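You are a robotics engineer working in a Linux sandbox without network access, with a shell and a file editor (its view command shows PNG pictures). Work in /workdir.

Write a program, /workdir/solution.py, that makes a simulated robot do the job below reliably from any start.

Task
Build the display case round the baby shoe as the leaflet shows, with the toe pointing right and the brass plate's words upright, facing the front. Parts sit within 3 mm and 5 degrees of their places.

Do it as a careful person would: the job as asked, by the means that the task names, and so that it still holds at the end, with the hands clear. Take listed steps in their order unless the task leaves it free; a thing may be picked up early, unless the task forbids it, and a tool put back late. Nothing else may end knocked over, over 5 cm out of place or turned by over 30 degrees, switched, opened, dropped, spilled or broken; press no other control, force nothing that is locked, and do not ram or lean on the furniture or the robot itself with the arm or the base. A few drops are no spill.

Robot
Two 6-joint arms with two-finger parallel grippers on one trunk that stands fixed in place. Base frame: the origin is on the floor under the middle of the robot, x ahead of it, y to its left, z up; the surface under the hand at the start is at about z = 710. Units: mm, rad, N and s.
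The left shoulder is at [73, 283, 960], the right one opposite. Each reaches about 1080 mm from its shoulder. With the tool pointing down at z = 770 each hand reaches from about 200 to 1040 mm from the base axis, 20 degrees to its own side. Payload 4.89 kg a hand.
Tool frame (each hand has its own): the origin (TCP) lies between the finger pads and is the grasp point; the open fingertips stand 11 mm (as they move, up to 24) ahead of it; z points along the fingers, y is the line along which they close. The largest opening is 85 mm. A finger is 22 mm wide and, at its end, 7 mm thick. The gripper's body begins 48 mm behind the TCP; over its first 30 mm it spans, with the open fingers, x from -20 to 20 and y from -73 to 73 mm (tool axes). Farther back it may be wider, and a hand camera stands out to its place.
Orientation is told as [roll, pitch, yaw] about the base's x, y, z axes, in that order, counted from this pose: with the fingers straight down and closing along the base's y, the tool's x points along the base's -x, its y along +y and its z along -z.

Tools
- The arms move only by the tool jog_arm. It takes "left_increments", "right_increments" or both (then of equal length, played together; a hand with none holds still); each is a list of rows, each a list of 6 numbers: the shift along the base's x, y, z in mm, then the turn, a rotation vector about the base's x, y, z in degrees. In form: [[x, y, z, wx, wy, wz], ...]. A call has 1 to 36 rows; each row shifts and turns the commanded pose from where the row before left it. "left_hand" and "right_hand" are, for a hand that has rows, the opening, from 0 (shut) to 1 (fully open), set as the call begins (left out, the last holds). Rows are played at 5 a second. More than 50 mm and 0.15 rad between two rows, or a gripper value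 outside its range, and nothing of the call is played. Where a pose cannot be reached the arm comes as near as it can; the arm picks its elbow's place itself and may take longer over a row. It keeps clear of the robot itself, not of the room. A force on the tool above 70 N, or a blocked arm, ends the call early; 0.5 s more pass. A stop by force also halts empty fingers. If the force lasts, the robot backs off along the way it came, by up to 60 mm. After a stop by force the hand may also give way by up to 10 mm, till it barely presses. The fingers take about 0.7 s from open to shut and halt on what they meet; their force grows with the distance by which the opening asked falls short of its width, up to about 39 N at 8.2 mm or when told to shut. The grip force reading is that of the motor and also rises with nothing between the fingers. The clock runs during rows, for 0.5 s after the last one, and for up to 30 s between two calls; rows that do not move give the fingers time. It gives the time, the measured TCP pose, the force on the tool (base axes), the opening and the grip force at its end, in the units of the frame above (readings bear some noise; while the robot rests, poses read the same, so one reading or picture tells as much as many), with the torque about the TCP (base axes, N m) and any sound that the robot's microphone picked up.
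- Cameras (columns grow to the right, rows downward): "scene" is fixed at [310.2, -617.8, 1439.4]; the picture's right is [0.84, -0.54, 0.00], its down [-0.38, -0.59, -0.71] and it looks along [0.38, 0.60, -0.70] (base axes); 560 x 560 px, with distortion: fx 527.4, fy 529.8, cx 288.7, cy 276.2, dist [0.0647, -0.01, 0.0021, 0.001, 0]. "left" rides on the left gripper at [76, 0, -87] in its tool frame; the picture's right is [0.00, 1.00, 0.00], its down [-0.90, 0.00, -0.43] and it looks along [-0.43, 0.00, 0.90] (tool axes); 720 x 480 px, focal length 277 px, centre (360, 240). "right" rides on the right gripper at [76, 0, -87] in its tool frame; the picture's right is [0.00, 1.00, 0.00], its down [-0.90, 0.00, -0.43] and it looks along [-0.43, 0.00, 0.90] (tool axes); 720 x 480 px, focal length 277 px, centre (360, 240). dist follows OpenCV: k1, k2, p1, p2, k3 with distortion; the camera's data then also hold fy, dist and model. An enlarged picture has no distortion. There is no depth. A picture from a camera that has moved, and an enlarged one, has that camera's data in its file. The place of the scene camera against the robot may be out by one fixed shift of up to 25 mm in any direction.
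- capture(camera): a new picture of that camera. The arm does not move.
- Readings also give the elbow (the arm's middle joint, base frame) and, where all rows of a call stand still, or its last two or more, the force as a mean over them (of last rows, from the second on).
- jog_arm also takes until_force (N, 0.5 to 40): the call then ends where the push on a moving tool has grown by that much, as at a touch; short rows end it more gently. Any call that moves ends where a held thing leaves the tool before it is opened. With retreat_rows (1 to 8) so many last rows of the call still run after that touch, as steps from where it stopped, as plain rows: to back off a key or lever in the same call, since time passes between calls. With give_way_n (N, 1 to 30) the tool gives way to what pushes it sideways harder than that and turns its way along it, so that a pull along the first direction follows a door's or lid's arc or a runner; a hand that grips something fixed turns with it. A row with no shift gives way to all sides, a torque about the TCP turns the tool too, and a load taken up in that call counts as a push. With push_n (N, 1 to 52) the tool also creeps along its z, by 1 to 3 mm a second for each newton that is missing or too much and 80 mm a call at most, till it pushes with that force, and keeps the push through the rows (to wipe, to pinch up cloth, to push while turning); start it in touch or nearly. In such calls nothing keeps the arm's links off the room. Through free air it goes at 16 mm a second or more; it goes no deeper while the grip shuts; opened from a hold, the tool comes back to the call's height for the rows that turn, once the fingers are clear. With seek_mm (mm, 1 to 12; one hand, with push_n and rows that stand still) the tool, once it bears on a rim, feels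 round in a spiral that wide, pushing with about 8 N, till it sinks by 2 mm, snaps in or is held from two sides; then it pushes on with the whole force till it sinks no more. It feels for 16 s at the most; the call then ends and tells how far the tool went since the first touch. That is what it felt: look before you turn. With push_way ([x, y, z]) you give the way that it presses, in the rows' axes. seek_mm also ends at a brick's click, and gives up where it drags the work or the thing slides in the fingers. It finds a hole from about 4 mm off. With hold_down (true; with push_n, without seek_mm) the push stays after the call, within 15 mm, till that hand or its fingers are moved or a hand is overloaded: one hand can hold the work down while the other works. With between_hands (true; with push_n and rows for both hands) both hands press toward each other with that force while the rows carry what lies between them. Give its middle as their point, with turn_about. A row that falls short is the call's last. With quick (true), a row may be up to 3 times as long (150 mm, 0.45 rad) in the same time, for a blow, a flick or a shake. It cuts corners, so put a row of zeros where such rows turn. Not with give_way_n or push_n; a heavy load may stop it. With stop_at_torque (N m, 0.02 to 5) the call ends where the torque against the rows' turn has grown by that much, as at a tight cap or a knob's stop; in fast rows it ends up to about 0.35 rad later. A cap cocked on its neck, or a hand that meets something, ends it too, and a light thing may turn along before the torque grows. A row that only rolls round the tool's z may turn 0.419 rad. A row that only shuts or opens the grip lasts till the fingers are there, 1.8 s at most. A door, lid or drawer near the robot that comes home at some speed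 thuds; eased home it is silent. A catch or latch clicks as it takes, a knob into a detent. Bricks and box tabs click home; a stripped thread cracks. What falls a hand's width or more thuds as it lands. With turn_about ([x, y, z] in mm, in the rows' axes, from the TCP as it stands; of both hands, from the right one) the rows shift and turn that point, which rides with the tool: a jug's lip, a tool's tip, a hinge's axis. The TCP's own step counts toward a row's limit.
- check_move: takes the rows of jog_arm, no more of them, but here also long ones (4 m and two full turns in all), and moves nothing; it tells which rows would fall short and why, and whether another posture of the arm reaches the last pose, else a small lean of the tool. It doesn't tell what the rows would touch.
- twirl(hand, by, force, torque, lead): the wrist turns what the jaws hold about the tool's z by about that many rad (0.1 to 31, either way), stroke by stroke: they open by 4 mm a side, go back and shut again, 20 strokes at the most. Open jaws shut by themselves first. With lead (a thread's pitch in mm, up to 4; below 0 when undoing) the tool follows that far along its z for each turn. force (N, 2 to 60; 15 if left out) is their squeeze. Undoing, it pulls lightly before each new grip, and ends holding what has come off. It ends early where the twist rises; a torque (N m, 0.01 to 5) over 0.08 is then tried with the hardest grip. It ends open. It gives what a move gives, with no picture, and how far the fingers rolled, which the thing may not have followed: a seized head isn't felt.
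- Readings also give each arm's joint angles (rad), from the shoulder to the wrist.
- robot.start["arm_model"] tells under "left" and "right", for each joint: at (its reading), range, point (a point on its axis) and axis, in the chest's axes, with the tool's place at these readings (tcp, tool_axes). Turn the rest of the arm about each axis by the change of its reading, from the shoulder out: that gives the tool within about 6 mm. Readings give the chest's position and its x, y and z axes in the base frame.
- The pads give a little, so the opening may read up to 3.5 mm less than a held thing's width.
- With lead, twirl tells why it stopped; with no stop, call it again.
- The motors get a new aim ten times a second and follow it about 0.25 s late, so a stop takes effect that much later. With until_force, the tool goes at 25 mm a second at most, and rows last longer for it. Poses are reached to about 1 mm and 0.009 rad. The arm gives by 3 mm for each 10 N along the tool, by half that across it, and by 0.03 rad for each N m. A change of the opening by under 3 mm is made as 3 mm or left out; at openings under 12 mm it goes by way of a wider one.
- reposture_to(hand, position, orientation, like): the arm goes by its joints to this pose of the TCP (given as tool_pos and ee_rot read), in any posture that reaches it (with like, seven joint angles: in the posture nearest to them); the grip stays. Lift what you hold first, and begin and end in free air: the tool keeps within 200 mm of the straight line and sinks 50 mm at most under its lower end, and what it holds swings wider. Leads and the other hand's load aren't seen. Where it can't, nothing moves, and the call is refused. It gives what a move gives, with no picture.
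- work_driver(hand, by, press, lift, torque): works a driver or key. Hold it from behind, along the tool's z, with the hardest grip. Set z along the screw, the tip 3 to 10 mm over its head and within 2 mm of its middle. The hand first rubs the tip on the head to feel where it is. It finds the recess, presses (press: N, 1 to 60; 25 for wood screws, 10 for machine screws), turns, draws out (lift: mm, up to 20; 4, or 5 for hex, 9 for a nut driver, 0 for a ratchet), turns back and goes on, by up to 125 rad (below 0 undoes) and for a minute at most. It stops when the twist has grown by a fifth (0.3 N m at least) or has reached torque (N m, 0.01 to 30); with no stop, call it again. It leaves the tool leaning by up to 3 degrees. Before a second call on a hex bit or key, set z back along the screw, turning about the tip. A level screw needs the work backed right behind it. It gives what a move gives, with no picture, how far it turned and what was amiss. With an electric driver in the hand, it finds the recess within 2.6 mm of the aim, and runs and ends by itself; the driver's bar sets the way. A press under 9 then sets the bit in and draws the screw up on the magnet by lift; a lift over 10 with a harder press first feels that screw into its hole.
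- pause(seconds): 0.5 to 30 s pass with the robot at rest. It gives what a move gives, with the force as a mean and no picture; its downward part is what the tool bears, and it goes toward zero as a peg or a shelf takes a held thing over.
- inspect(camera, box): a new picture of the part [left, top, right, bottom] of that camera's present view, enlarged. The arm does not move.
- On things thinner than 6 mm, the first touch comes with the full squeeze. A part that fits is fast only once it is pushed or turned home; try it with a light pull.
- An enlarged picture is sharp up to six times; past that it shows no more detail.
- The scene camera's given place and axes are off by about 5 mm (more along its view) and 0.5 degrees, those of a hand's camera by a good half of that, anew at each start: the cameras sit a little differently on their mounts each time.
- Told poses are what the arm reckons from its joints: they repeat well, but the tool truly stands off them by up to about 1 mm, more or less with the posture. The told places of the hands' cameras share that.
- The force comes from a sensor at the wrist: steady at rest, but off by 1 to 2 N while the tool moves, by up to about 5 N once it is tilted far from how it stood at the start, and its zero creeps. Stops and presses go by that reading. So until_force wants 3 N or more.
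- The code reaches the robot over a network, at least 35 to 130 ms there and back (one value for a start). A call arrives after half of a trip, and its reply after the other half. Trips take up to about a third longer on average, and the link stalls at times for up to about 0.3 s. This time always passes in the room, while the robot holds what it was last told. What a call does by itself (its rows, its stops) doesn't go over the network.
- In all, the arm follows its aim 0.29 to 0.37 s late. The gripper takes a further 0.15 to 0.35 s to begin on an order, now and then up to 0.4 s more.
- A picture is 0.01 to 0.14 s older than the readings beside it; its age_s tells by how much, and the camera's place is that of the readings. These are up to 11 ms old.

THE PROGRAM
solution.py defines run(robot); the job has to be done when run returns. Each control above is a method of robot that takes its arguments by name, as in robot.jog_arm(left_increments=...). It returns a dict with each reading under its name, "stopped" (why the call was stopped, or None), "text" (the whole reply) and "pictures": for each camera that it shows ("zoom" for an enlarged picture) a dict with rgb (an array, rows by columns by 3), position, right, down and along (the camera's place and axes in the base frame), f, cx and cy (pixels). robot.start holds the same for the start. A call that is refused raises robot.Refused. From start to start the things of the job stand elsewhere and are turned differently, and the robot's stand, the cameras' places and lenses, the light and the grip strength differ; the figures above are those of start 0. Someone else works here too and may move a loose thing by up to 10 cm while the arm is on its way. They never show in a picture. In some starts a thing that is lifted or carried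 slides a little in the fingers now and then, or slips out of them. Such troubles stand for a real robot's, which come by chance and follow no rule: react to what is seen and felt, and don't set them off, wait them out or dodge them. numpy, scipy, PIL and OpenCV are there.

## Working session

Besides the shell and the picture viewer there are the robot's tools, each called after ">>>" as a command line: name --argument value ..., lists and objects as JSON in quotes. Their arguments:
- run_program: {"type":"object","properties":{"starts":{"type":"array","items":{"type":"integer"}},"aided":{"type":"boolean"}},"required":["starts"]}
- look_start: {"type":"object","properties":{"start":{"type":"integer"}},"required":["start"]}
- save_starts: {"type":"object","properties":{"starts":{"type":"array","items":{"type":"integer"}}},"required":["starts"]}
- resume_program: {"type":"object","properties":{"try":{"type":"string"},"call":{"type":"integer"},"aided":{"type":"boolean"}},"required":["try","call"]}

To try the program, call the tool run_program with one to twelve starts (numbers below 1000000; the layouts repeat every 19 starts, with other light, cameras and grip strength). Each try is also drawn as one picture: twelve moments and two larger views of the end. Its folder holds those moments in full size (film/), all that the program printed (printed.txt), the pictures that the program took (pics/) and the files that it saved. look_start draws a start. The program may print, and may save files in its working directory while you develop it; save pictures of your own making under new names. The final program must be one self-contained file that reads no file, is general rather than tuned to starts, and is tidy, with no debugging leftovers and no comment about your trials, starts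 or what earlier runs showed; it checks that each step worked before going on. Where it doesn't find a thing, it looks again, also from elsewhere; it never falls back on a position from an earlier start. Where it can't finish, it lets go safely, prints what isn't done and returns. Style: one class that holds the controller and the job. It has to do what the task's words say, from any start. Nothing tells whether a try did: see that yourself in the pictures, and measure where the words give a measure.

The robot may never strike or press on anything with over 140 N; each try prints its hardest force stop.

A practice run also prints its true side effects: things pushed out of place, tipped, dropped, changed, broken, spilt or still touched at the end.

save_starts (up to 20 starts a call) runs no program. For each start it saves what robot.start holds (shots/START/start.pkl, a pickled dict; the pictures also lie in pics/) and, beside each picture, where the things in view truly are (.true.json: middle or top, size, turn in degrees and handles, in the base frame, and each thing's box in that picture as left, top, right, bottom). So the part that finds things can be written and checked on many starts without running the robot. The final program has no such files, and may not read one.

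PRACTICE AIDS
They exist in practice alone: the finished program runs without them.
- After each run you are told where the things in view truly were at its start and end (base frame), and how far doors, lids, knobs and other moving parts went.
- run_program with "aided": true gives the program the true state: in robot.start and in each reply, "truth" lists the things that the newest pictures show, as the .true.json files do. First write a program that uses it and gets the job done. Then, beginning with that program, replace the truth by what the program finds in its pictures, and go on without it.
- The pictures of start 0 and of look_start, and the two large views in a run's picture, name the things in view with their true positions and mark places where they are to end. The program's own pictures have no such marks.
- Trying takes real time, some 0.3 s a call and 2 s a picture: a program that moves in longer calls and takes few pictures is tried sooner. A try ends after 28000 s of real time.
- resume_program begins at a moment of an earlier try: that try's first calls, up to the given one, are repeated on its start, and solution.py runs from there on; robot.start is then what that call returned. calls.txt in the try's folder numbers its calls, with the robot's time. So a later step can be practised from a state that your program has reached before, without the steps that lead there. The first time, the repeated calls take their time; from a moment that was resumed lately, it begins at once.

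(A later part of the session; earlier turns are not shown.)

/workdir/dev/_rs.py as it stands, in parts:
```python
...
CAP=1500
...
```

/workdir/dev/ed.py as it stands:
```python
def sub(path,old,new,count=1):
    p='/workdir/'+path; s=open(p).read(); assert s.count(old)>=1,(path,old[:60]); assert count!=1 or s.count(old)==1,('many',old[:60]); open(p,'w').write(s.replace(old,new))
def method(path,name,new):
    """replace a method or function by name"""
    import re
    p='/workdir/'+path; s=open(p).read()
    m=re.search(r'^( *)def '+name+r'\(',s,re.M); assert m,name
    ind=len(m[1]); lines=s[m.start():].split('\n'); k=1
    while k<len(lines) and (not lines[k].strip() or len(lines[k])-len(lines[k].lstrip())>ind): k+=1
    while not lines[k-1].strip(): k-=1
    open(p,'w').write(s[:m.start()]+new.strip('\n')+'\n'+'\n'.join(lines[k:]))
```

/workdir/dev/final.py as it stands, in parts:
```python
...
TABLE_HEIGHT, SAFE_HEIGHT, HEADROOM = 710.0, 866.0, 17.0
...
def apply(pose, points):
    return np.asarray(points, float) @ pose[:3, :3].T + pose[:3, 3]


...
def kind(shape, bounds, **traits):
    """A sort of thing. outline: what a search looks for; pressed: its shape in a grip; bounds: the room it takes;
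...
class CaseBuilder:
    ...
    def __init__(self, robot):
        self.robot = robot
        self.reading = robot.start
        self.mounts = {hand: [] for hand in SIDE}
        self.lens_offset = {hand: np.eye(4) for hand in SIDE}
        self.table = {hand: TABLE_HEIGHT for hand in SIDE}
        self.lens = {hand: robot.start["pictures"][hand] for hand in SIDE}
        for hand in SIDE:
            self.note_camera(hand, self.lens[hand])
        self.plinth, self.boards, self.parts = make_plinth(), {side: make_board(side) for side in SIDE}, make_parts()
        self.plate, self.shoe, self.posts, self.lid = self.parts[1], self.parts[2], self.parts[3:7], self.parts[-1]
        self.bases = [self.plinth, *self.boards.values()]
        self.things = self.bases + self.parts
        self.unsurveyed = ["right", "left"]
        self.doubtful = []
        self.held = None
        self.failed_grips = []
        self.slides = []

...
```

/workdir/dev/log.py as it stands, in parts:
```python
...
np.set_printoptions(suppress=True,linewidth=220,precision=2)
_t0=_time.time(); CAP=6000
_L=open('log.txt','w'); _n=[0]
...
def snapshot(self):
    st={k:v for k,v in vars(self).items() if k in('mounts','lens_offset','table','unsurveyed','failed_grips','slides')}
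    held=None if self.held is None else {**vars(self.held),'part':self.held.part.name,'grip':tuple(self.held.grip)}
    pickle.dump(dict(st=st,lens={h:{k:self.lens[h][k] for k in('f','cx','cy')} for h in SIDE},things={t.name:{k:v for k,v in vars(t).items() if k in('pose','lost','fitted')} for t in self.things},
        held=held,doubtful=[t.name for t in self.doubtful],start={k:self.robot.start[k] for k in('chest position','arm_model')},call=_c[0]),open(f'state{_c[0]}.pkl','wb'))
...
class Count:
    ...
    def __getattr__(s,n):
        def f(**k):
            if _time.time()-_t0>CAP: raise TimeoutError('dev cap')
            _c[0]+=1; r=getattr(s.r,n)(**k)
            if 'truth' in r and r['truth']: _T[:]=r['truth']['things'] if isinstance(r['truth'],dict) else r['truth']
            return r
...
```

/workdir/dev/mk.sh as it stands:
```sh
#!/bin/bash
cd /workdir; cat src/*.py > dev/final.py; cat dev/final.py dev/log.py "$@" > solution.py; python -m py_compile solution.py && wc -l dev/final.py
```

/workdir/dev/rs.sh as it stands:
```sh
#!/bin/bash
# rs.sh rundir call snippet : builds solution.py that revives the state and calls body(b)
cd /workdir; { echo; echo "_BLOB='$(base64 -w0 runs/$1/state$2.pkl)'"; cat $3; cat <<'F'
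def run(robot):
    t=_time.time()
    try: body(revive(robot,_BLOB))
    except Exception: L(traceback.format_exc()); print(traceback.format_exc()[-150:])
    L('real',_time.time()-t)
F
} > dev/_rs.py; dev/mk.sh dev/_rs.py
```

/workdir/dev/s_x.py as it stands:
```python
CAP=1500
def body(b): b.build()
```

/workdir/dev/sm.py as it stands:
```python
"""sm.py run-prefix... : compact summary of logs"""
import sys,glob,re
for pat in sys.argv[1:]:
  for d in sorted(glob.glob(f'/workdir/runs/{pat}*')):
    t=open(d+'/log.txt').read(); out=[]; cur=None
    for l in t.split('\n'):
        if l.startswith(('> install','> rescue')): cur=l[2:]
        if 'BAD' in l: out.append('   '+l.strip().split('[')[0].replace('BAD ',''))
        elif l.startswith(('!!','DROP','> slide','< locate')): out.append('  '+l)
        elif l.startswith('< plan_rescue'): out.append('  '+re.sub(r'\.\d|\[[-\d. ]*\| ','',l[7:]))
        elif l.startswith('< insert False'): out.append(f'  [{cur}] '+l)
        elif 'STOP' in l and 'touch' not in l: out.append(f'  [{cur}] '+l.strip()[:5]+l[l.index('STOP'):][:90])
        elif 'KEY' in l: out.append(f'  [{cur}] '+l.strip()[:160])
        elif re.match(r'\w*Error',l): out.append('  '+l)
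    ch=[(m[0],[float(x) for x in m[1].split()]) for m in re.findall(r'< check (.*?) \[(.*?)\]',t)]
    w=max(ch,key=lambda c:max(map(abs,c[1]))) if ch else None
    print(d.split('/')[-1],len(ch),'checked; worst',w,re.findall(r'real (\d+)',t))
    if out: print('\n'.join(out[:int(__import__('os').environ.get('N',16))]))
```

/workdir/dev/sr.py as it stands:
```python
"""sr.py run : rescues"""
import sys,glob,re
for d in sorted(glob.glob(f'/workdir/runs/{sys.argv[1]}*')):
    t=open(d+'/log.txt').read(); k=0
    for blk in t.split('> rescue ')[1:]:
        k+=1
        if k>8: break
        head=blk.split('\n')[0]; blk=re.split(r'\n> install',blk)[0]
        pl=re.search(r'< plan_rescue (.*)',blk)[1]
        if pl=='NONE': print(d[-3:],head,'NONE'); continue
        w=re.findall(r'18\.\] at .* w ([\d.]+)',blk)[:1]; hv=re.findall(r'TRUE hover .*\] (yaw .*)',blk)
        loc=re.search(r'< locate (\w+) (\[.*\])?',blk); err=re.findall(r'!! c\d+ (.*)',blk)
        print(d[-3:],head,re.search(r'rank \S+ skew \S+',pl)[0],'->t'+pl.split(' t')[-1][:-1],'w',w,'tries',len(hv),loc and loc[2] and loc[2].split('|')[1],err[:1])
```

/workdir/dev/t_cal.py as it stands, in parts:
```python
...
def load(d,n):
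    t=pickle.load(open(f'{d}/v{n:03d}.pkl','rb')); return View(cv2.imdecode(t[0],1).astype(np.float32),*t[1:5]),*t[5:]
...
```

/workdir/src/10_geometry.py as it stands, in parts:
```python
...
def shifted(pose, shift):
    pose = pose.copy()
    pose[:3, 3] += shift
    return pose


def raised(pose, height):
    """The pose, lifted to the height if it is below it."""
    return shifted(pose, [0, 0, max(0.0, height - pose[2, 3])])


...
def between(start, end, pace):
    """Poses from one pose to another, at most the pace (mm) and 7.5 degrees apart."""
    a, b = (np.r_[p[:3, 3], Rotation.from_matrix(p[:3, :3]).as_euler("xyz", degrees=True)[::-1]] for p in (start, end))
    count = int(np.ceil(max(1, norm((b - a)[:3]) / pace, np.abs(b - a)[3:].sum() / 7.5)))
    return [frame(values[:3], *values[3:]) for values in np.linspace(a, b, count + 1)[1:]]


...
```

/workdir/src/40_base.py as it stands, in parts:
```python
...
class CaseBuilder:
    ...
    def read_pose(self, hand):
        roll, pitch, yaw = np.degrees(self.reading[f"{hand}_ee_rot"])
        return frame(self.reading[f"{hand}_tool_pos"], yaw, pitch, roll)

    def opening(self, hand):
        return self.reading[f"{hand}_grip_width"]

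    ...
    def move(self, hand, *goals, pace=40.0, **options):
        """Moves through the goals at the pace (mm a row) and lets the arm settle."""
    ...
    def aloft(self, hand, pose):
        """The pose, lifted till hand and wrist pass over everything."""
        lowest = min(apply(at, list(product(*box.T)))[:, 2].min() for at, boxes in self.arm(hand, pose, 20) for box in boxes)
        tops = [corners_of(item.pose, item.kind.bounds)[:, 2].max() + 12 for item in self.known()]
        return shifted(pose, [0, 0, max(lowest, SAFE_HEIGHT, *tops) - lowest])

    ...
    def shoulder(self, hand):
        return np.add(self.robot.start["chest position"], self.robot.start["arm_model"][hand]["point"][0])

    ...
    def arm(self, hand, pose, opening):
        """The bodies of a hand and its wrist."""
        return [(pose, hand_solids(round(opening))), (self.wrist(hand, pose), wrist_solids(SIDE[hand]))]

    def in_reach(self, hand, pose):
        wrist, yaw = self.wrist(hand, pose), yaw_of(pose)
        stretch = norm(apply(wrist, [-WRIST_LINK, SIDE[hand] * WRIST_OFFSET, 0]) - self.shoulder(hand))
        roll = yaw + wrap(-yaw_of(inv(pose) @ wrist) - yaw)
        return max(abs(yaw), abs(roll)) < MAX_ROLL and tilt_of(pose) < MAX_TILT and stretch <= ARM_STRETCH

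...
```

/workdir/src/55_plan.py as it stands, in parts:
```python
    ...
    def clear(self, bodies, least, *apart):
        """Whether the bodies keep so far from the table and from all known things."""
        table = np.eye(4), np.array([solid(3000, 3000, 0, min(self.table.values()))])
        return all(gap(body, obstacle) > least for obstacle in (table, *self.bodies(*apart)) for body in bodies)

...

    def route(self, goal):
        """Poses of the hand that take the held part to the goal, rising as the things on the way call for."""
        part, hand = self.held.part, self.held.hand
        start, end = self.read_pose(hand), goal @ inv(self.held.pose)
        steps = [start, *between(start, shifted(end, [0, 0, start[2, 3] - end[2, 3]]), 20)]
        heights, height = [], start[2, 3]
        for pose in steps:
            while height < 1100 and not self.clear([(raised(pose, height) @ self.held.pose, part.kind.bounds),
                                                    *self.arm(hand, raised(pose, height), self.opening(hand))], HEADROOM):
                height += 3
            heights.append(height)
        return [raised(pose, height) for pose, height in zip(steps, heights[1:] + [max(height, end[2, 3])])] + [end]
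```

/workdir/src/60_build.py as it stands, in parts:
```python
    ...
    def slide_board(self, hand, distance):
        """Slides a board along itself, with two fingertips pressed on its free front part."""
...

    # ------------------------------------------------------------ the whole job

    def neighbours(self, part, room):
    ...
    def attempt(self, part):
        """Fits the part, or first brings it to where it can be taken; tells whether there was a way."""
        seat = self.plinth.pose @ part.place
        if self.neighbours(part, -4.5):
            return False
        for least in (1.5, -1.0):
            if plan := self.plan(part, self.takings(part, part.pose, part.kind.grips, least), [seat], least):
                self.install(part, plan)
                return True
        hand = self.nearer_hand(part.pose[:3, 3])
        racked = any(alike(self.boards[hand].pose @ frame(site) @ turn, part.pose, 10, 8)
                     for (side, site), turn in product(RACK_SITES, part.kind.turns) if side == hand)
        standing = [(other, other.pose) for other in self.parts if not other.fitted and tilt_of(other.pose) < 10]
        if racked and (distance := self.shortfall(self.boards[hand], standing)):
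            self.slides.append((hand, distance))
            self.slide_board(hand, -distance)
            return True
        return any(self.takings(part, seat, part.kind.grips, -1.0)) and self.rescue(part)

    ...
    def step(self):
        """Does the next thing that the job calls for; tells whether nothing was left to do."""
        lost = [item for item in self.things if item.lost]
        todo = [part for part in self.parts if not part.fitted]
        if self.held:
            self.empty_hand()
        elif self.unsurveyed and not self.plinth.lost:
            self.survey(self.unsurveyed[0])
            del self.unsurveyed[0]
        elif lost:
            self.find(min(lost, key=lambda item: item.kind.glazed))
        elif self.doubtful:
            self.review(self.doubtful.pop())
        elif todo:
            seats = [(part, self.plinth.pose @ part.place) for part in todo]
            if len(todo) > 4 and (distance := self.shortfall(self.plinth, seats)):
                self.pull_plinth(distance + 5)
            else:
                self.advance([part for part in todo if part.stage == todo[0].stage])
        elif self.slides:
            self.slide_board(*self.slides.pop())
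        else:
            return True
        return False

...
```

```bash
cd /workdir/runs; sed -n '/rescue long pane c458/,/locate long/p' 027_start202/log.txt | cut -c1-250 | head -40; grep -E '^ *(46[5-9]|47[0-2])\b' 027_start202/calls.txt | cut -c1-300; head -3 027_start202/calls.txt | cut -c1-300; grep -n "def between" -A10 ../src/10_geometry.py; python -c "
import pickle;print(pickle.load(open('/workdir/shots/0/start.pkl','rb'))['arm_model']['left'])"
```

```text
> rescue long pane c458
> plan_rescue long pane c458
< plan_rescue left cost 8.6 rank 6.8 skew 36 hand [884.8 301.5 767.1 | y-20.4 t50.6] -> [839.5 215.8 892.2 | y-94.5 t15.4] part [846.6 307.9 800.3 | y-4.4 t90.4]
    c460 t=864 l d=[0. 0. 0.] at [902.4 321.1 897.2 | y-20.5 t50.9] F [0.9, -1.3, -0.9] w 22.1 left_hand=0.26 
    c461 t=870 l d=[   0.58    0.9  -101.02] at [902.7 321.4 796.6 | y-20.2 t50.4] F [0.9, -1.5, -0.8] w 22.1 
    c462 t=871 l d=[ 0.28  0.6  -0.42] at [902.6 321.8 796.1 | y-20.2 t50.4] F [0.9, -1.4, -0.4] w 22.1 
    c463 t=875 l d=[-17.78 -20.35 -29.04] at [884.5 300.9 767.1 | y-20.2 t50.4] F [1.4, -1.0, -1.1] w 22.1 
    c464 t=877 l d=[0. 0. 0.] at [884.6 300.7 768.5 | y-20.2 t51.4] F [2.2, 0.0, 2.0] w 12.8 left_hand=0.00 
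> set_down c464
    c465 t=880 l d=[ 0.  0. 18.] at [883.9 300.2 785.8 | y-20.0 t51.3] F [0.4, -1.4, 1.4] w 10.3 
    c466 t=884 l d=[-44.27 -85.03 140.51] at [864.8 270.8 1001.3 | y-47.2 t30.4] F [0.4, -0.3, -1.2] w 2.9 STOP None
    KEY left hand out of reach, approached as far as the arm can row 19 (row 19: joint 3 at its end (1 is at the shoulder); short by 5.0 mm and 0.07 rad)
! set_down: the way of the long pane was cut short
! rescue: the way of the long pane was cut short
!! c466 the way of the long pane was cut short
> empty_hand c466
    c467 t=886 l d=[0. 0. 0.] at [864.8 270.9 1001.4 | y-47.2 t30.4] F [0.3, -0.3, -1.4] w 2.9 left_hand=0.00 
> set_down c467
    c468 t=887 l d=[ 0.  0. 18.] at [863.0 270.4 1010.8 | y-47.1 t30.1] F [0.6, -1.2, -1.3] w 2.9 STOP None
    KEY left hand out of reach, approached as far as the arm can row 4 (row 4: joint 3 at its end (1 is at the shoulder); short by 5.0 mm and 0.0 rad)
! set_down: the way of the long pane was cut short
! empty_hand: the way of the long pane was cut short
!! c468 the way of the long pane was cut short
> empty_hand c468
    c469 t=889 l d=[0. 0. 0.] at [863.0 270.4 1010.7 | y-47.1 t30.1] F [0.7, -0.8, -2.0] w 2.9 left_hand=0.00 
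    c470 t=895 l d=[   0.    0. -145.] at [861.1 270.3 977.1 | y-47.3 t30.7] F [-1.0, -0.4, -0.1] w 3.1 STOP row 26 (left hand): touch
    c471 t=897 l d=[0. 0. 0.] at [862.2 270.7 977.1 | y-47.0 t30.0] F [-0.1, -1.1, -0.7] w 22.1 left_hand=0.26 
    c472 t=898 l d=[16.79 13.18 39.61] at [869.4 276.8 996.3 | y-46.9 t29.9] F [0.0, -1.2, -1.1] w 22.1 STOP None
    KEY left hand out of reach, approached as far as the arm can row 4 (row 4: joint 3 at its end (1 is at the shoulder); short by 9.0 mm and 0.0 rad)
  TRUE free short pane [  8.49 221.2   40.  ] yaw 0.0 tilt 6
> find long pane c474
> locate long pane c474
465 879.6 s jog_arm
466 884.1 s jog_arm
467 885.7 s jog_arm
468 887.3 s jog_arm
469 888.9 s jog_arm
470 894.6 s jog_arm
471 896.8 s jog_arm
472 898.3 s jog_arm
1 4.0 s jog_arm
2 7.0 s jog_arm
3 8.6 s jog_arm
50:def between(start, end, pace):
51-    """Poses from one pose to another, at most the pace (mm) and 7.5 degrees apart."""
52-    a, b = (np.r_[p[:3, 3], Rotation.from_matrix(p[:3, :3]).as_euler("xyz", degrees=True)[::-1]] for p in (start, end))
53-    count = int(np.ceil(max(1, norm((b - a)[:3]) / pace, np.abs(b - a)[3:].sum() / 7.5)))
54-    return [frame(values[:3], *values[3:]) for values in np.linspace(a, b, count + 1)[1:]]
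55-
56-
57-def yaw_of(pose):
58-    return np.degrees(np.arctan2(pose[1, 0], pose[0, 0]))
59-
60-
{'at': [-0.0939, 0.23963, 0.00017, 1.51233, 1.75318, 1.56975, -0.09407], 'range': [[-2.96706, 2.96706], [-1.65806, 1.95477], [0.0, 0.0], [0.03491, 2.86234], [-1.15192, 4.76475], [-2.96706, 2.96706], [-3.05433, 3.05433]], 'point': [[60.0, 420.0, 0.0], [72.9, 282.6, 0.0], [72.9, 282.6, 0.0], [161.1, 422.5, 412.8], [545.0, 458.6, 342.2], [556.9, 332.2, 342.2], [656.6, 341.4, 242.3]], 'axis': [[0.0, 0.0, -1.0], [-0.0937, 0.9956, 0.0], [0.0, 0.0, 0.0], [-0.0937, 0.9956, 0.0], [0.0937, -0.9956, 0.0], [0.9956, 0.0937, 0.0011], [-0.0012, 0.0009, 1.0]], 'slides': [False, False, False, False, False, False, False], 'tcp': [656.7, 341.3, 100.2], 'tool_axes': [[-1.0, 0.0003, -0.0012], [0.0003, 1.0, -0.0009], [0.0012, -0.0009, -1.0]]}
```

```bash
cd /workdir/dev; cat > _e.py <<'E'
from ed import *
method('src/40_base.py','cross','''    def drawn_in(self, hand, pose):
        """The pose, or else the first one on the way toward the shoulder that is in reach."""
        way = (self.shoulder(hand) - pose[:3, 3]) * [1, 1, 0]
        poses = (shifted(pose, distance * way / norm(way)) for distance in range(0, 150, 4))
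        return next((nearer for nearer in poses if self.in_reach(hand, nearer)), pose)

    def cross(self, hand, *goals):
        """Lifts a hand to a safe height and takes it to poses at or above that."""
        poses = [self.drawn_in(hand, self.aloft(hand, pose)) for pose in (self.read_pose(hand), *goals)]
        if not self.move(hand, *poses):
            raise RuntimeError(f"the {hand} arm was stopped on its way")
''')
method('src/55_plan.py','route','''    def route(self, goal):
        """Poses of the hand that take the held part to the goal, rising as the things on the way call for."""
        part, hand = self.held.part, self.held.hand
        start, end = self.read_pose(hand), goal @ inv(self.held.pose)

        def passes(pose):
            return self.clear([(pose @ self.held.pose, part.kind.bounds), *self.arm(hand, pose, self.opening(hand))], HEADROOM)

        steps = [start, *between(start, raised(end, start[2, 3]), 20)]
        heights, height = [], start[2, 3]
        for pose in steps:
            while height < 1100 and not passes(self.drawn_in(hand, raised(pose, height))):
                height += 3
            heights.append(height)
        heights = heights[1:] + [max(height, end[2, 3])]
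        return [self.drawn_in(hand, raised(pose, height)) for pose, height in zip(steps, heights)] + [end]
''')
sub('dev/log.py',"_t0=_time.time(); CAP=6000","_t0=[]; CAP=6000")
sub('dev/log.py',"            if _time.time()-_t0>CAP:","            _t0.append(_time.time())\n            if _t0[-1]-_t0[0]>CAP:")
E
python _e.py; cd ..; grep -n "def raised" -A4 src/10_geometry.py
```

```text
33:def raised(pose, height):
34-    """The pose, lifted to the height if it is below it."""
35-    return shifted(pose, [0, 0, max(0.0, height - pose[2, 3])])
36-
37-
```

```bash
cd /workdir/dev; cat > _e.py <<'E'
from ed import *
sub('src/55_plan.py','between(start, raised(end, start[2, 3]), 20)','between(start, shifted(end, [0, 0, start[2, 3] - end[2, 3]]), 20)')
E
python _e.py; cd ..; dev/rs.sh 025_start202 409 dev/s_x.py
```

```text
1682 dev/final.py
```

>>> resume_program --try "025_start202" --call 409 --aided true

```text
start 202: the program ran to its end; ended at 1341 s after 283 calls; force stops 0; side effects: none; picture: runs/028_start202/film.png
truly, at the start (base frame, mm): stone plinth middle [891.0, -45.0, 727.0], turned -94.0 degrees; felt pad middle [775.0, 209.0, 727.0], turned -94.0 degrees; baby shoe middle [775.0, -228.0, 743.0], turned -21.0 degrees; corner post middle [854.0, 329.0, 768.0], turned -94.0 degrees; corner post middle [849.0, 269.0, 768.0], turned -94.0 degrees; corner post middle [845.0, 209.0, 768.0], turned -94.0 degrees; corner post middle [840.0, 149.0, 768.0], turned -94.0 degrees; back panel middle [1013.0, 247.0, 767.0], turned -94.0 degrees; long pane middle [963.0, 250.0, 767.0], turned -94.0 degrees; short pane middle [916.0, 294.0, 767.0], turned -94.0 degrees; short pane middle [907.0, 174.0, 767.0], turned -94.0 degrees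; case lid middle [917.0, -309.0, 741.0], turned -92.0 degrees; brass plate middle [720.0, -374.0, 734.0], turned -92.0 degrees; case lid board middle [837.0, -307.0, 722.0], turned -92.0 degrees; right desk drawer middle [795.0, -209.0, 615.0], slid to 0.0 (shut 0.0, open 260.0); pane board middle [887.0, 236.0, 722.0], turned -94.0 degrees
truly, at the end (base frame, mm): stone plinth middle [809.0, -40.0, 727.0], turned -94.0 degrees; felt pad middle [817.0, -40.0, 743.0], turned -95.0 degrees; baby shoe middle [818.0, -42.0, 777.0], turned -96.0 degrees; corner post middle [774.0, 51.0, 784.0], turned -94.0 degrees; corner post middle [760.0, -124.0, 784.0], turned -95.0 degrees; corner post middle [874.0, 44.0, 784.0], turned -94.0 degrees; corner post middle [860.0, -132.0, 784.0], turned -94.0 degrees; back panel middle [867.0, -45.0, 783.0], turned -94.0 degrees; long pane middle [767.0, -37.0, 783.0], turned -95.0 degrees; short pane middle [825.0, 48.0, 783.0], turned -4.0 degrees; short pane middle [810.0, -129.0, 783.0], turned -5.0 degrees; case lid middle [818.0, -40.0, 845.0], turned -95.0 degrees; brass plate middle [739.0, -34.0, 750.0], turned -94.0 degrees; pane board middle [816.0, 244.0, 722.0], turned -93.0 degrees; left desk drawer middle [832.0, 290.0, 615.0], slid to 0.0 (shut 0.0, open 260.0); black tin lid middle [970.0, 417.0, 727.0], turned -76.0 degrees
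truly, parts that move: right desk drawer slides from 0 (shut) to 260 (open) mm: 0 at the start, 0 to 0 on the way, 0 at the end; left desk drawer slides from 0 (shut) to 260 (open) mm: 0 at the start, 0 to 0 on the way, 0 at the end
ne 1795, in f
    if _t0[-1]-_t0[0]>CAP: raise TimeoutError('dev cap')
                           ^^^^^^^^^^^^^^^^^^^^^^^^^^^^^
TimeoutError: dev cap
```

```bash
cd /workdir/dev; N=40 python sm.py 028; python sr.py 028
```

```text
028_start202 5 checked; worst ('back panel', [0.48, -0.99, -0.11, 0.0, -0.03, -0.07]) ['1507']
  rescue NONE
  rescue NONE
  > slide_board left c409
  rescue NONE
  rescue NONE
  rescue left cost 8 rank 6 skew 36 hand y-19 t50] -> y-93 t15] part y-3 t90]
  < locate True [848.0 212.8 799.6 | y176.8 t90.0] fitted=False
  > slide_board left c678
  > slide_board left c689
  !! c692 dev cap
  TimeoutError: dev cap
202 long pane c409 NONE
202 long pane c424 NONE
202 long pane c458 rank 6.8 skew 36 ->t90.4 w ['9.6'] tries 7  y176.8 t90.0] []
```

```bash
cd /workdir/dev; cat > _e.py <<'E'
from ed import *
sub('src/40_base.py','self.slides = []','self.slid_from = {}')
sub('src/60_build.py','self.slides.append((hand, distance))','self.slid_from.setdefault(hand, self.boards[hand].pose[:3, 3])')
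sub('src/60_build.py','''        elif self.slides:
            self.slide_board(*self.slides.pop())
''','''        elif self.slid_from:
            self.return_board(next(iter(self.slid_from)))
''')
sub('src/60_build.py','''    # ------------------------------------------------------------ the whole job
''','''    def return_board(self, hand):
        """Slides a board back, till it is seen about where it stood."""
        distance = apply(inv(self.boards[hand].pose), self.slid_from[hand])[0]
        if distance > 15:
            self.slide_board(hand, distance)
        else:
            del self.slid_from[hand]

    # ------------------------------------------------------------ the whole job
''')
sub('dev/log.py',"'failed_grips','slides')","'failed_grips','slid_from')")
E
python _e.py; cd ..; dev/mk.sh; awk 'length>120' dev/final.py | wc -l;  awk 'length>120{print FILENAME":"FNR": "length}' src/*.py | tr '\n' ' '; cat src/10_geometry.py | sed -n 1,104p
```

```text
1690 dev/final.py
33
src/20_shapes.py:84: 122 src/20_shapes.py:85: 121 src/20_shapes.py:117: 124 src/20_shapes.py:148: 126 src/25_kit.py:25: 121 src/25_kit.py:66: 121 src/25_kit.py:78: 129 src/25_kit.py:86: 122 src/25_kit.py:102: 124 src/25_kit.py:106: 139 src/25_kit.py:116: 122 src/30_vision.py:129: 137 src/35_locate.py:11: 126 src/35_locate.py:31: 131 src/40_base.py:73: 125 src/50_find.py:27: 134 src/50_find.py:38: 123 src/50_find.py:44: 123 src/50_find.py:68: 124 src/50_find.py:72: 134 src/50_find.py:87: 125 src/50_find.py:92: 130 src/50_find.py:98: 124 src/50_find.py:105: 129 src/50_find.py:137: 127 src/50_find.py:175: 128 src/50_find.py:181: 122 src/50_find.py:188: 125 src/55_plan.py:58: 125 src/55_plan.py:85: 127 src/60_build.py:88: 122 src/60_build.py:138: 122 src/60_build.py:364: 125 # ----------------------------------------------------------------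 geometry

def frame(pos=(0, 0, 0), yaw=0.0, pitch=0.0, roll=0.0):
    """A 4x4 pose; the angles are degrees about the fixed x, y and z axes."""
    pose = np.eye(4)
    pose[:3, :3] = Rotation.from_euler("xyz", [roll, pitch, yaw], degrees=True).as_matrix()
    pose[:3, 3] = pos
    return pose


def nudge(delta):
    """The pose of a shift (mm) and a rotation vector (rad)."""
    pose = np.eye(4)
    pose[:3, :3] = Rotation.from_rotvec(delta[3:]).as_matrix()
    pose[:3, 3] = delta[:3]
    return pose


def delta_of(pose):
    return np.r_[pose[:3, 3], Rotation.from_matrix(pose[:3, :3]).as_rotvec()]


def apply(pose, points):
    return np.asarray(points, float) @ pose[:3, :3].T + pose[:3, 3]


def shifted(pose, shift):
    pose = pose.copy()
    pose[:3, 3] += shift
    return pose


def raised(pose, height):
    """The pose, lifted to the height if it is below it."""
    return shifted(pose, [0, 0, max(0.0, height - pose[2, 3])])


def backed(pose, distance=40.0):
    """The pose of a hand, drawn back along the steepest way that lies in the plane of its pads."""
    way = [0, 0, 1] - pose[2, 1] * pose[:3, 1]
    return shifted(pose, distance * way / norm(way))


def alike(first, second, shift, turn):
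    """Whether two poses are within so many mm and degrees of each other."""
    delta = delta_of(inv(first) @ second)
    return norm(delta[:3]) < shift and np.degrees(norm(delta[3:])) < turn


def between(start, end, pace):
    """Poses from one pose to another, at most the pace (mm) and 7.5 degrees apart."""
    a, b = (np.r_[p[:3, 3], Rotation.from_matrix(p[:3, :3]).as_euler("xyz", degrees=True)[::-1]] for p in (start, end))
    count = int(np.ceil(max(1, norm((b - a)[:3]) / pace, np.abs(b - a)[3:].sum() / 7.5)))
    return [frame(values[:3], *values[3:]) for values in np.linspace(a, b, count + 1)[1:]]


def yaw_of(pose):
    return np.degrees(np.arctan2(pose[1, 0], pose[0, 0]))


def tilt_of(pose):
    return np.degrees(np.arccos(np.clip(pose[2, 2], -1, 1)))


def wrap(angle, period=360.0):
    return (angle + period / 2) % period - period / 2


def path_edges(corners, z, closed=True):
    """The edges along a list of (x, y) corners at one height."""
    points = [(x, y, z) for x, y in corners]
    return list(zip(points, points[1:] + points[:1] if closed else points[1:]))


def smooth_path(knots, steps, ends="natural"):
    return CubicSpline(np.arange(len(knots)), knots, bc_type=ends)(np.arange((len(knots) - 1) * steps + 1) / steps)


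def rectangle(hx, hy, x=0.0, y=0.0):
    return [(x - hx, y - hy), (x + hx, y - hy), (x + hx, y + hy), (x - hx, y + hy)]


def uprights(corners, z0, z1):
    return [((x, y, z0), (x, y, z1)) for x, y in corners]


def solid(hx, hy, z0, z1, x=0.0, y=0.0):
    return (x - hx, y - hy, z0), (x + hx, y + hy, z1)


def corners_of(pose, solids, margin=0.0):
    """The corners of one box round all the boxes."""
    return apply(pose, list(product(*zip(solids[:, 0].min(0) - margin, solids[:, 1].max(0) + margin))))


def inside(points, bodies, margin):
    """Which points lie within the margin of any of the bodies, each given as (pose, boxes)."""
    within = np.zeros(len(points), bool)
    for pose, boxes in bodies:
        local = apply(inv(pose), points)[:, None]
        within |= ((local > boxes[:, 0] - margin) & (local < boxes[:, 1] + margin)).all(2).any(1)
    return within
```

```bash
cd /workdir; sed -n 30,135p src/20_shapes.py | grep -v '^$' | sed '/^def board_shape/,/^def post_shape/{/^def post_shape/!d}' | sed '/^def sheet_shape/,/^def lid_shape/{/^def lid_shape/!d}' | sed '/^def guide_shape/,/^def shoe_shape/{/^def shoe_shape/!d}'; sed -n 136,160p src/20_shapes.py
```

```text
            edges += path_edges(placed([(-r, gap), (-r, r), (r, r), (r, -r), (gap, -r)]), z, False)
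            edges += path_edges(placed([(-r, -gap), (-r, -r), (-gap, -r)]), z, False)
        for r, top in ((mouth, 9.9), (inner, 8.6)):
            for wall in (((r, -outer), (outer, outer)), ((-outer, r), (outer, outer)),
                         ((-outer, gap), (-r, outer)), ((-outer, -outer), (-r, -gap)),
                         ((gap, -outer), (outer, -r)), ((-outer, -outer), (-gap, -r))):
                ends = np.array(placed(wall))
                solids.append(((*ends.min(0), 0), (*ends.max(0), top)))
    for x, hx, hy, top in ((0, 32.78, 70.78, 4.9), (SLOT_X, 5.05, 38.75, 8.9)):
        for inset, z in ((0, 0), (0, top), (1.63, top), (3.12, top - 1.6), (3.12, 0)):
            edges += path_edges(rectangle(hx - inset, hy - inset, x), z)
        for wall, z in ((1.63, top), (3.12, top - 1.6)):
            for side in (-1, 1):
                solids += [solid(wall / 2, hy, 0, z, x + side * (hx - wall / 2)),
                           solid(hx, wall / 2, 0, z, x, side * (hy - wall / 2))]
    paint = spots(STONE, (-75, -50, -20, 0, 20, 50), (-55, 55), [0]) + spots(STONE, (-75, -20, 20), (-95, 95), [0])
    return make_shape(edges, solids, 3.0, paint=paint)
def stone_shape():
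    """The plinth as it shows from afar."""
    fittings = plinth_shape()
    edges = path_edges(rectangle(80, 112, -8), -1) + path_edges(rectangle(32, 70), 4)
    edges += path_edges(rectangle(5, 38, SLOT_X), 8)
    for x, y in rectangle(SOCKET_X, SOCKET_Y):
        edges += path_edges(rectangle(12, 12, x, y), 8)
    return make_shape(edges, fittings.solids[:1], 10.0, paint=fittings.spots)
def post_shape():
    """A square post with bevelled ends and a groove in each side; the grooves flare out at the top."""
    core, groove, mouth, crown, half, bevel = 5.03, 1.83, 3.03, 8.03, 9.0, 2.0
    edges, solids = [], [solid(core, core, 0, POST_HEIGHT)]
    for sx, sy in rectangle(1, 1):
        def rib(low, high):
            return [(sx * x, sy * y) for x, y in ((core, low), (high, low), (high, high), (low, high), (low, core))]
        for low, end, shoulder in ((groove, 0, bevel), (mouth, POST_HEIGHT, POST_HEIGHT - bevel)):
            edges += path_edges([(sx * core, 0), *rib(low, crown), (0, sy * core)], end, False)
            edges += path_edges(rib(groove, half)[1:4], shoulder, False)
            edges += [((*a, shoulder), (*b, end)) for a, b in zip(rib(groove, half)[1:4], rib(low, crown)[1:4])]
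        edges += uprights(rib(groove, half)[1:4], bevel, POST_HEIGHT - bevel)
        for low, high, z0, z1 in ((groove, crown, 0, bevel), (groove, half, bevel, POST_HEIGHT - bevel),
                                  (mouth, crown, 0, POST_HEIGHT)):
            solids.append(solid((high - low) / 2, (high - low) / 2, z0, z1, sx * (high + low) / 2, sy * (high + low) / 2))
    paint = spots(WALNUT, (-9.1, 9.1), (-5.5, 5.5), (20, 50, 80)) + spots(WALNUT, (-5.5, 5.5), (-9.1, 9.1), (20, 50, 80))
    return make_shape(edges, solids, 4.0, 1.5, paint + spots(WALNUT, (-3, 3), (-3, 3), (0, POST_HEIGHT)))
def shoe_shape(squash=1.0):
    """The sole, the rim of the opening and the tongue with its label; the toe points along -y.
    The sole shows only on the side that faces the eye. A grip squashes the shoe across its width."""
    welt = smooth_path([(0.3, -59.5), (16.3, -53.3), (24.5, -38.4), (23.5, -20.6), (15.7, 1.9), (15.1, 23.8),
                        (15.7, 43.7), (8.6, 55.6), (0.8, 57.5), (-7.9, 56.2), (-16, 45.5), (-17.8, 23.6),
                        (-20.5, 3.8), (-25.3, -19), (-22.7, -37.8), (-13, -52.6), (0.3, -59.5)], 6, "periodic")
    welt = np.c_[welt, 11.9 + 3 * np.maximum(0, (-welt[:, 1] - 15) / 45) ** 2]
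    outward = np.cross(np.gradient(welt, axis=0), [0, 0, 1])
    sole = welt + 1.3 * outward / norm(outward, axis=1, keepdims=True) - [0, 0, 10.2]
    rim = smooth_path([(13.7, 23.9, 34.9), (13.7, 35.8, 33.8), (9.6, 49.2, 39.5), (0.8, 52.8, 42.4),
                       (-10.2, 49.4, 39.8), (-14.2, 35.7, 33.7), (-14.4, 24.5, 34.8)], 5)
    tongue = smooth_path([(13.4, 22.9, 43.4), (7.6, 22.6, 47.7), (-0.2, 23.1, 49.6), (-9, 22.7, 47.8),
                          (-15.3, 22.8, 43.4)], 3)
    label = [(4.6, 10.7, 41.9), (4.2, 17.7, 46.7), (-6.6, 17.7, 46.7), (-6.2, 10.7, 41.9)]
    paint = spots(CANVAS, (-12, 0, 12), (-48, -38, -28), [23]) + spots(LACE, [0], (-15, -10), [32])
    paint += spots(LACE, (-8, 0, 8), (4, 21), [43]) + spots(STONE, (-6, 6), (32, 44), [38])
    paint += spots(LACE, (-6, 6), (-40, 0, 40), [0])
    solids = [solid(13, 51, 0, 17), solid(20, 15, 0, 19, 0, -28), solid(13, 32, 0, 28, -1, 18), solid(12, 9, 0, 39, -1, 12)]
    edges = [edge for path in (welt, sole, rim, tongue, label) for edge in zip(path, path[1:])]
    shape = make_shape(edges, solids, 2.5, paint=paint)
    _, y, z = shape.points.T
    slope = np.where(z < 8, -0.2, np.interp(y, [-35, -15, 20], [0.8, 0.3, 0.0]))
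    faces = (np.cross(shape.ways, [0, 0, 1]) + slope[:, None] * [0, 0, 1]) * (z < 20)[:, None]
    return shape._replace(points=shape.points * [squash, 1, 1], faces=faces)
def pad_shape():
    edges = path_edges(rectangle(28.6, 66.6), 0.4) + path_edges(rectangle(28.6, 66.6), PAD_HEIGHT - 0.4)
    paint = spots(FELT, (-22, 0, 22), np.linspace(-60, 60, 5), (0, PAD_HEIGHT))
    return make_shape(edges + uprights(rectangle(28.6, 66.6), 1, PAD_HEIGHT - 1),
                      [solid(28.6, 66.6, 0.4, PAD_HEIGHT - 0.4)], 3.0, paint=paint)
    paint = spots(colour, [0], np.linspace(-0.9, 0.9, 7) * half, [height])
    if colour == GLASS:
        rim = [solid(1.5, SKIN, 0, height, 0, y) for y in (-half, half)]
        return make_shape(edges, rim + [solid(1.5, half, z - SKIN, z + SKIN) for z in (0, height)], 3.0, 0.75, paint)
    paint += spots(colour, (-1.6, 1.6), np.linspace(-0.9, 0.9, 5) * half, (0.6 * height, 0.9 * height))
    return make_shape(edges, [solid(1.5, half, 0, height)], 3.0, 0.75, paint)


def lid_shape():
    """The lid has a skirt that reaches down round the posts, and a round knob."""
    ring = np.array([(np.cos(a), np.sin(a)) for a in np.arange(16) * np.pi / 8])
    edges = path_edges(rectangle(64.2, 101.9), 13.9) + path_edges(10 * ring, 37.1) + path_edges(12.1 * ring, 35.1)
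    edges += [((x, -99.5, 0), (x, 99.5, 0)) for x in (-64.5, 64.5)] + [((-61.5, y, 0), (61.5, y, 0)) for y in (-102.5, 102.5)]
    paint = spots(OAK, (-55, -30, 30, 55), np.linspace(-92, 92, 5), [14])
    return make_shape(edges, [solid(64.2, 101.9, 0, 13.9), solid(8.4, 8.4, 13.9, 35)], 4.0, paint=paint)


def fingertip_lead(opening):
    """How far the fingertips stand ahead of the grasp point."""
    return np.sqrt(57.5 ** 2 - (opening / 2 - 5.7) ** 2) - 33.0


@cache
def hand_solids(opening):
    """Boxes round the gripper, the camera's first. The hand's frame has z toward the wrist and
```

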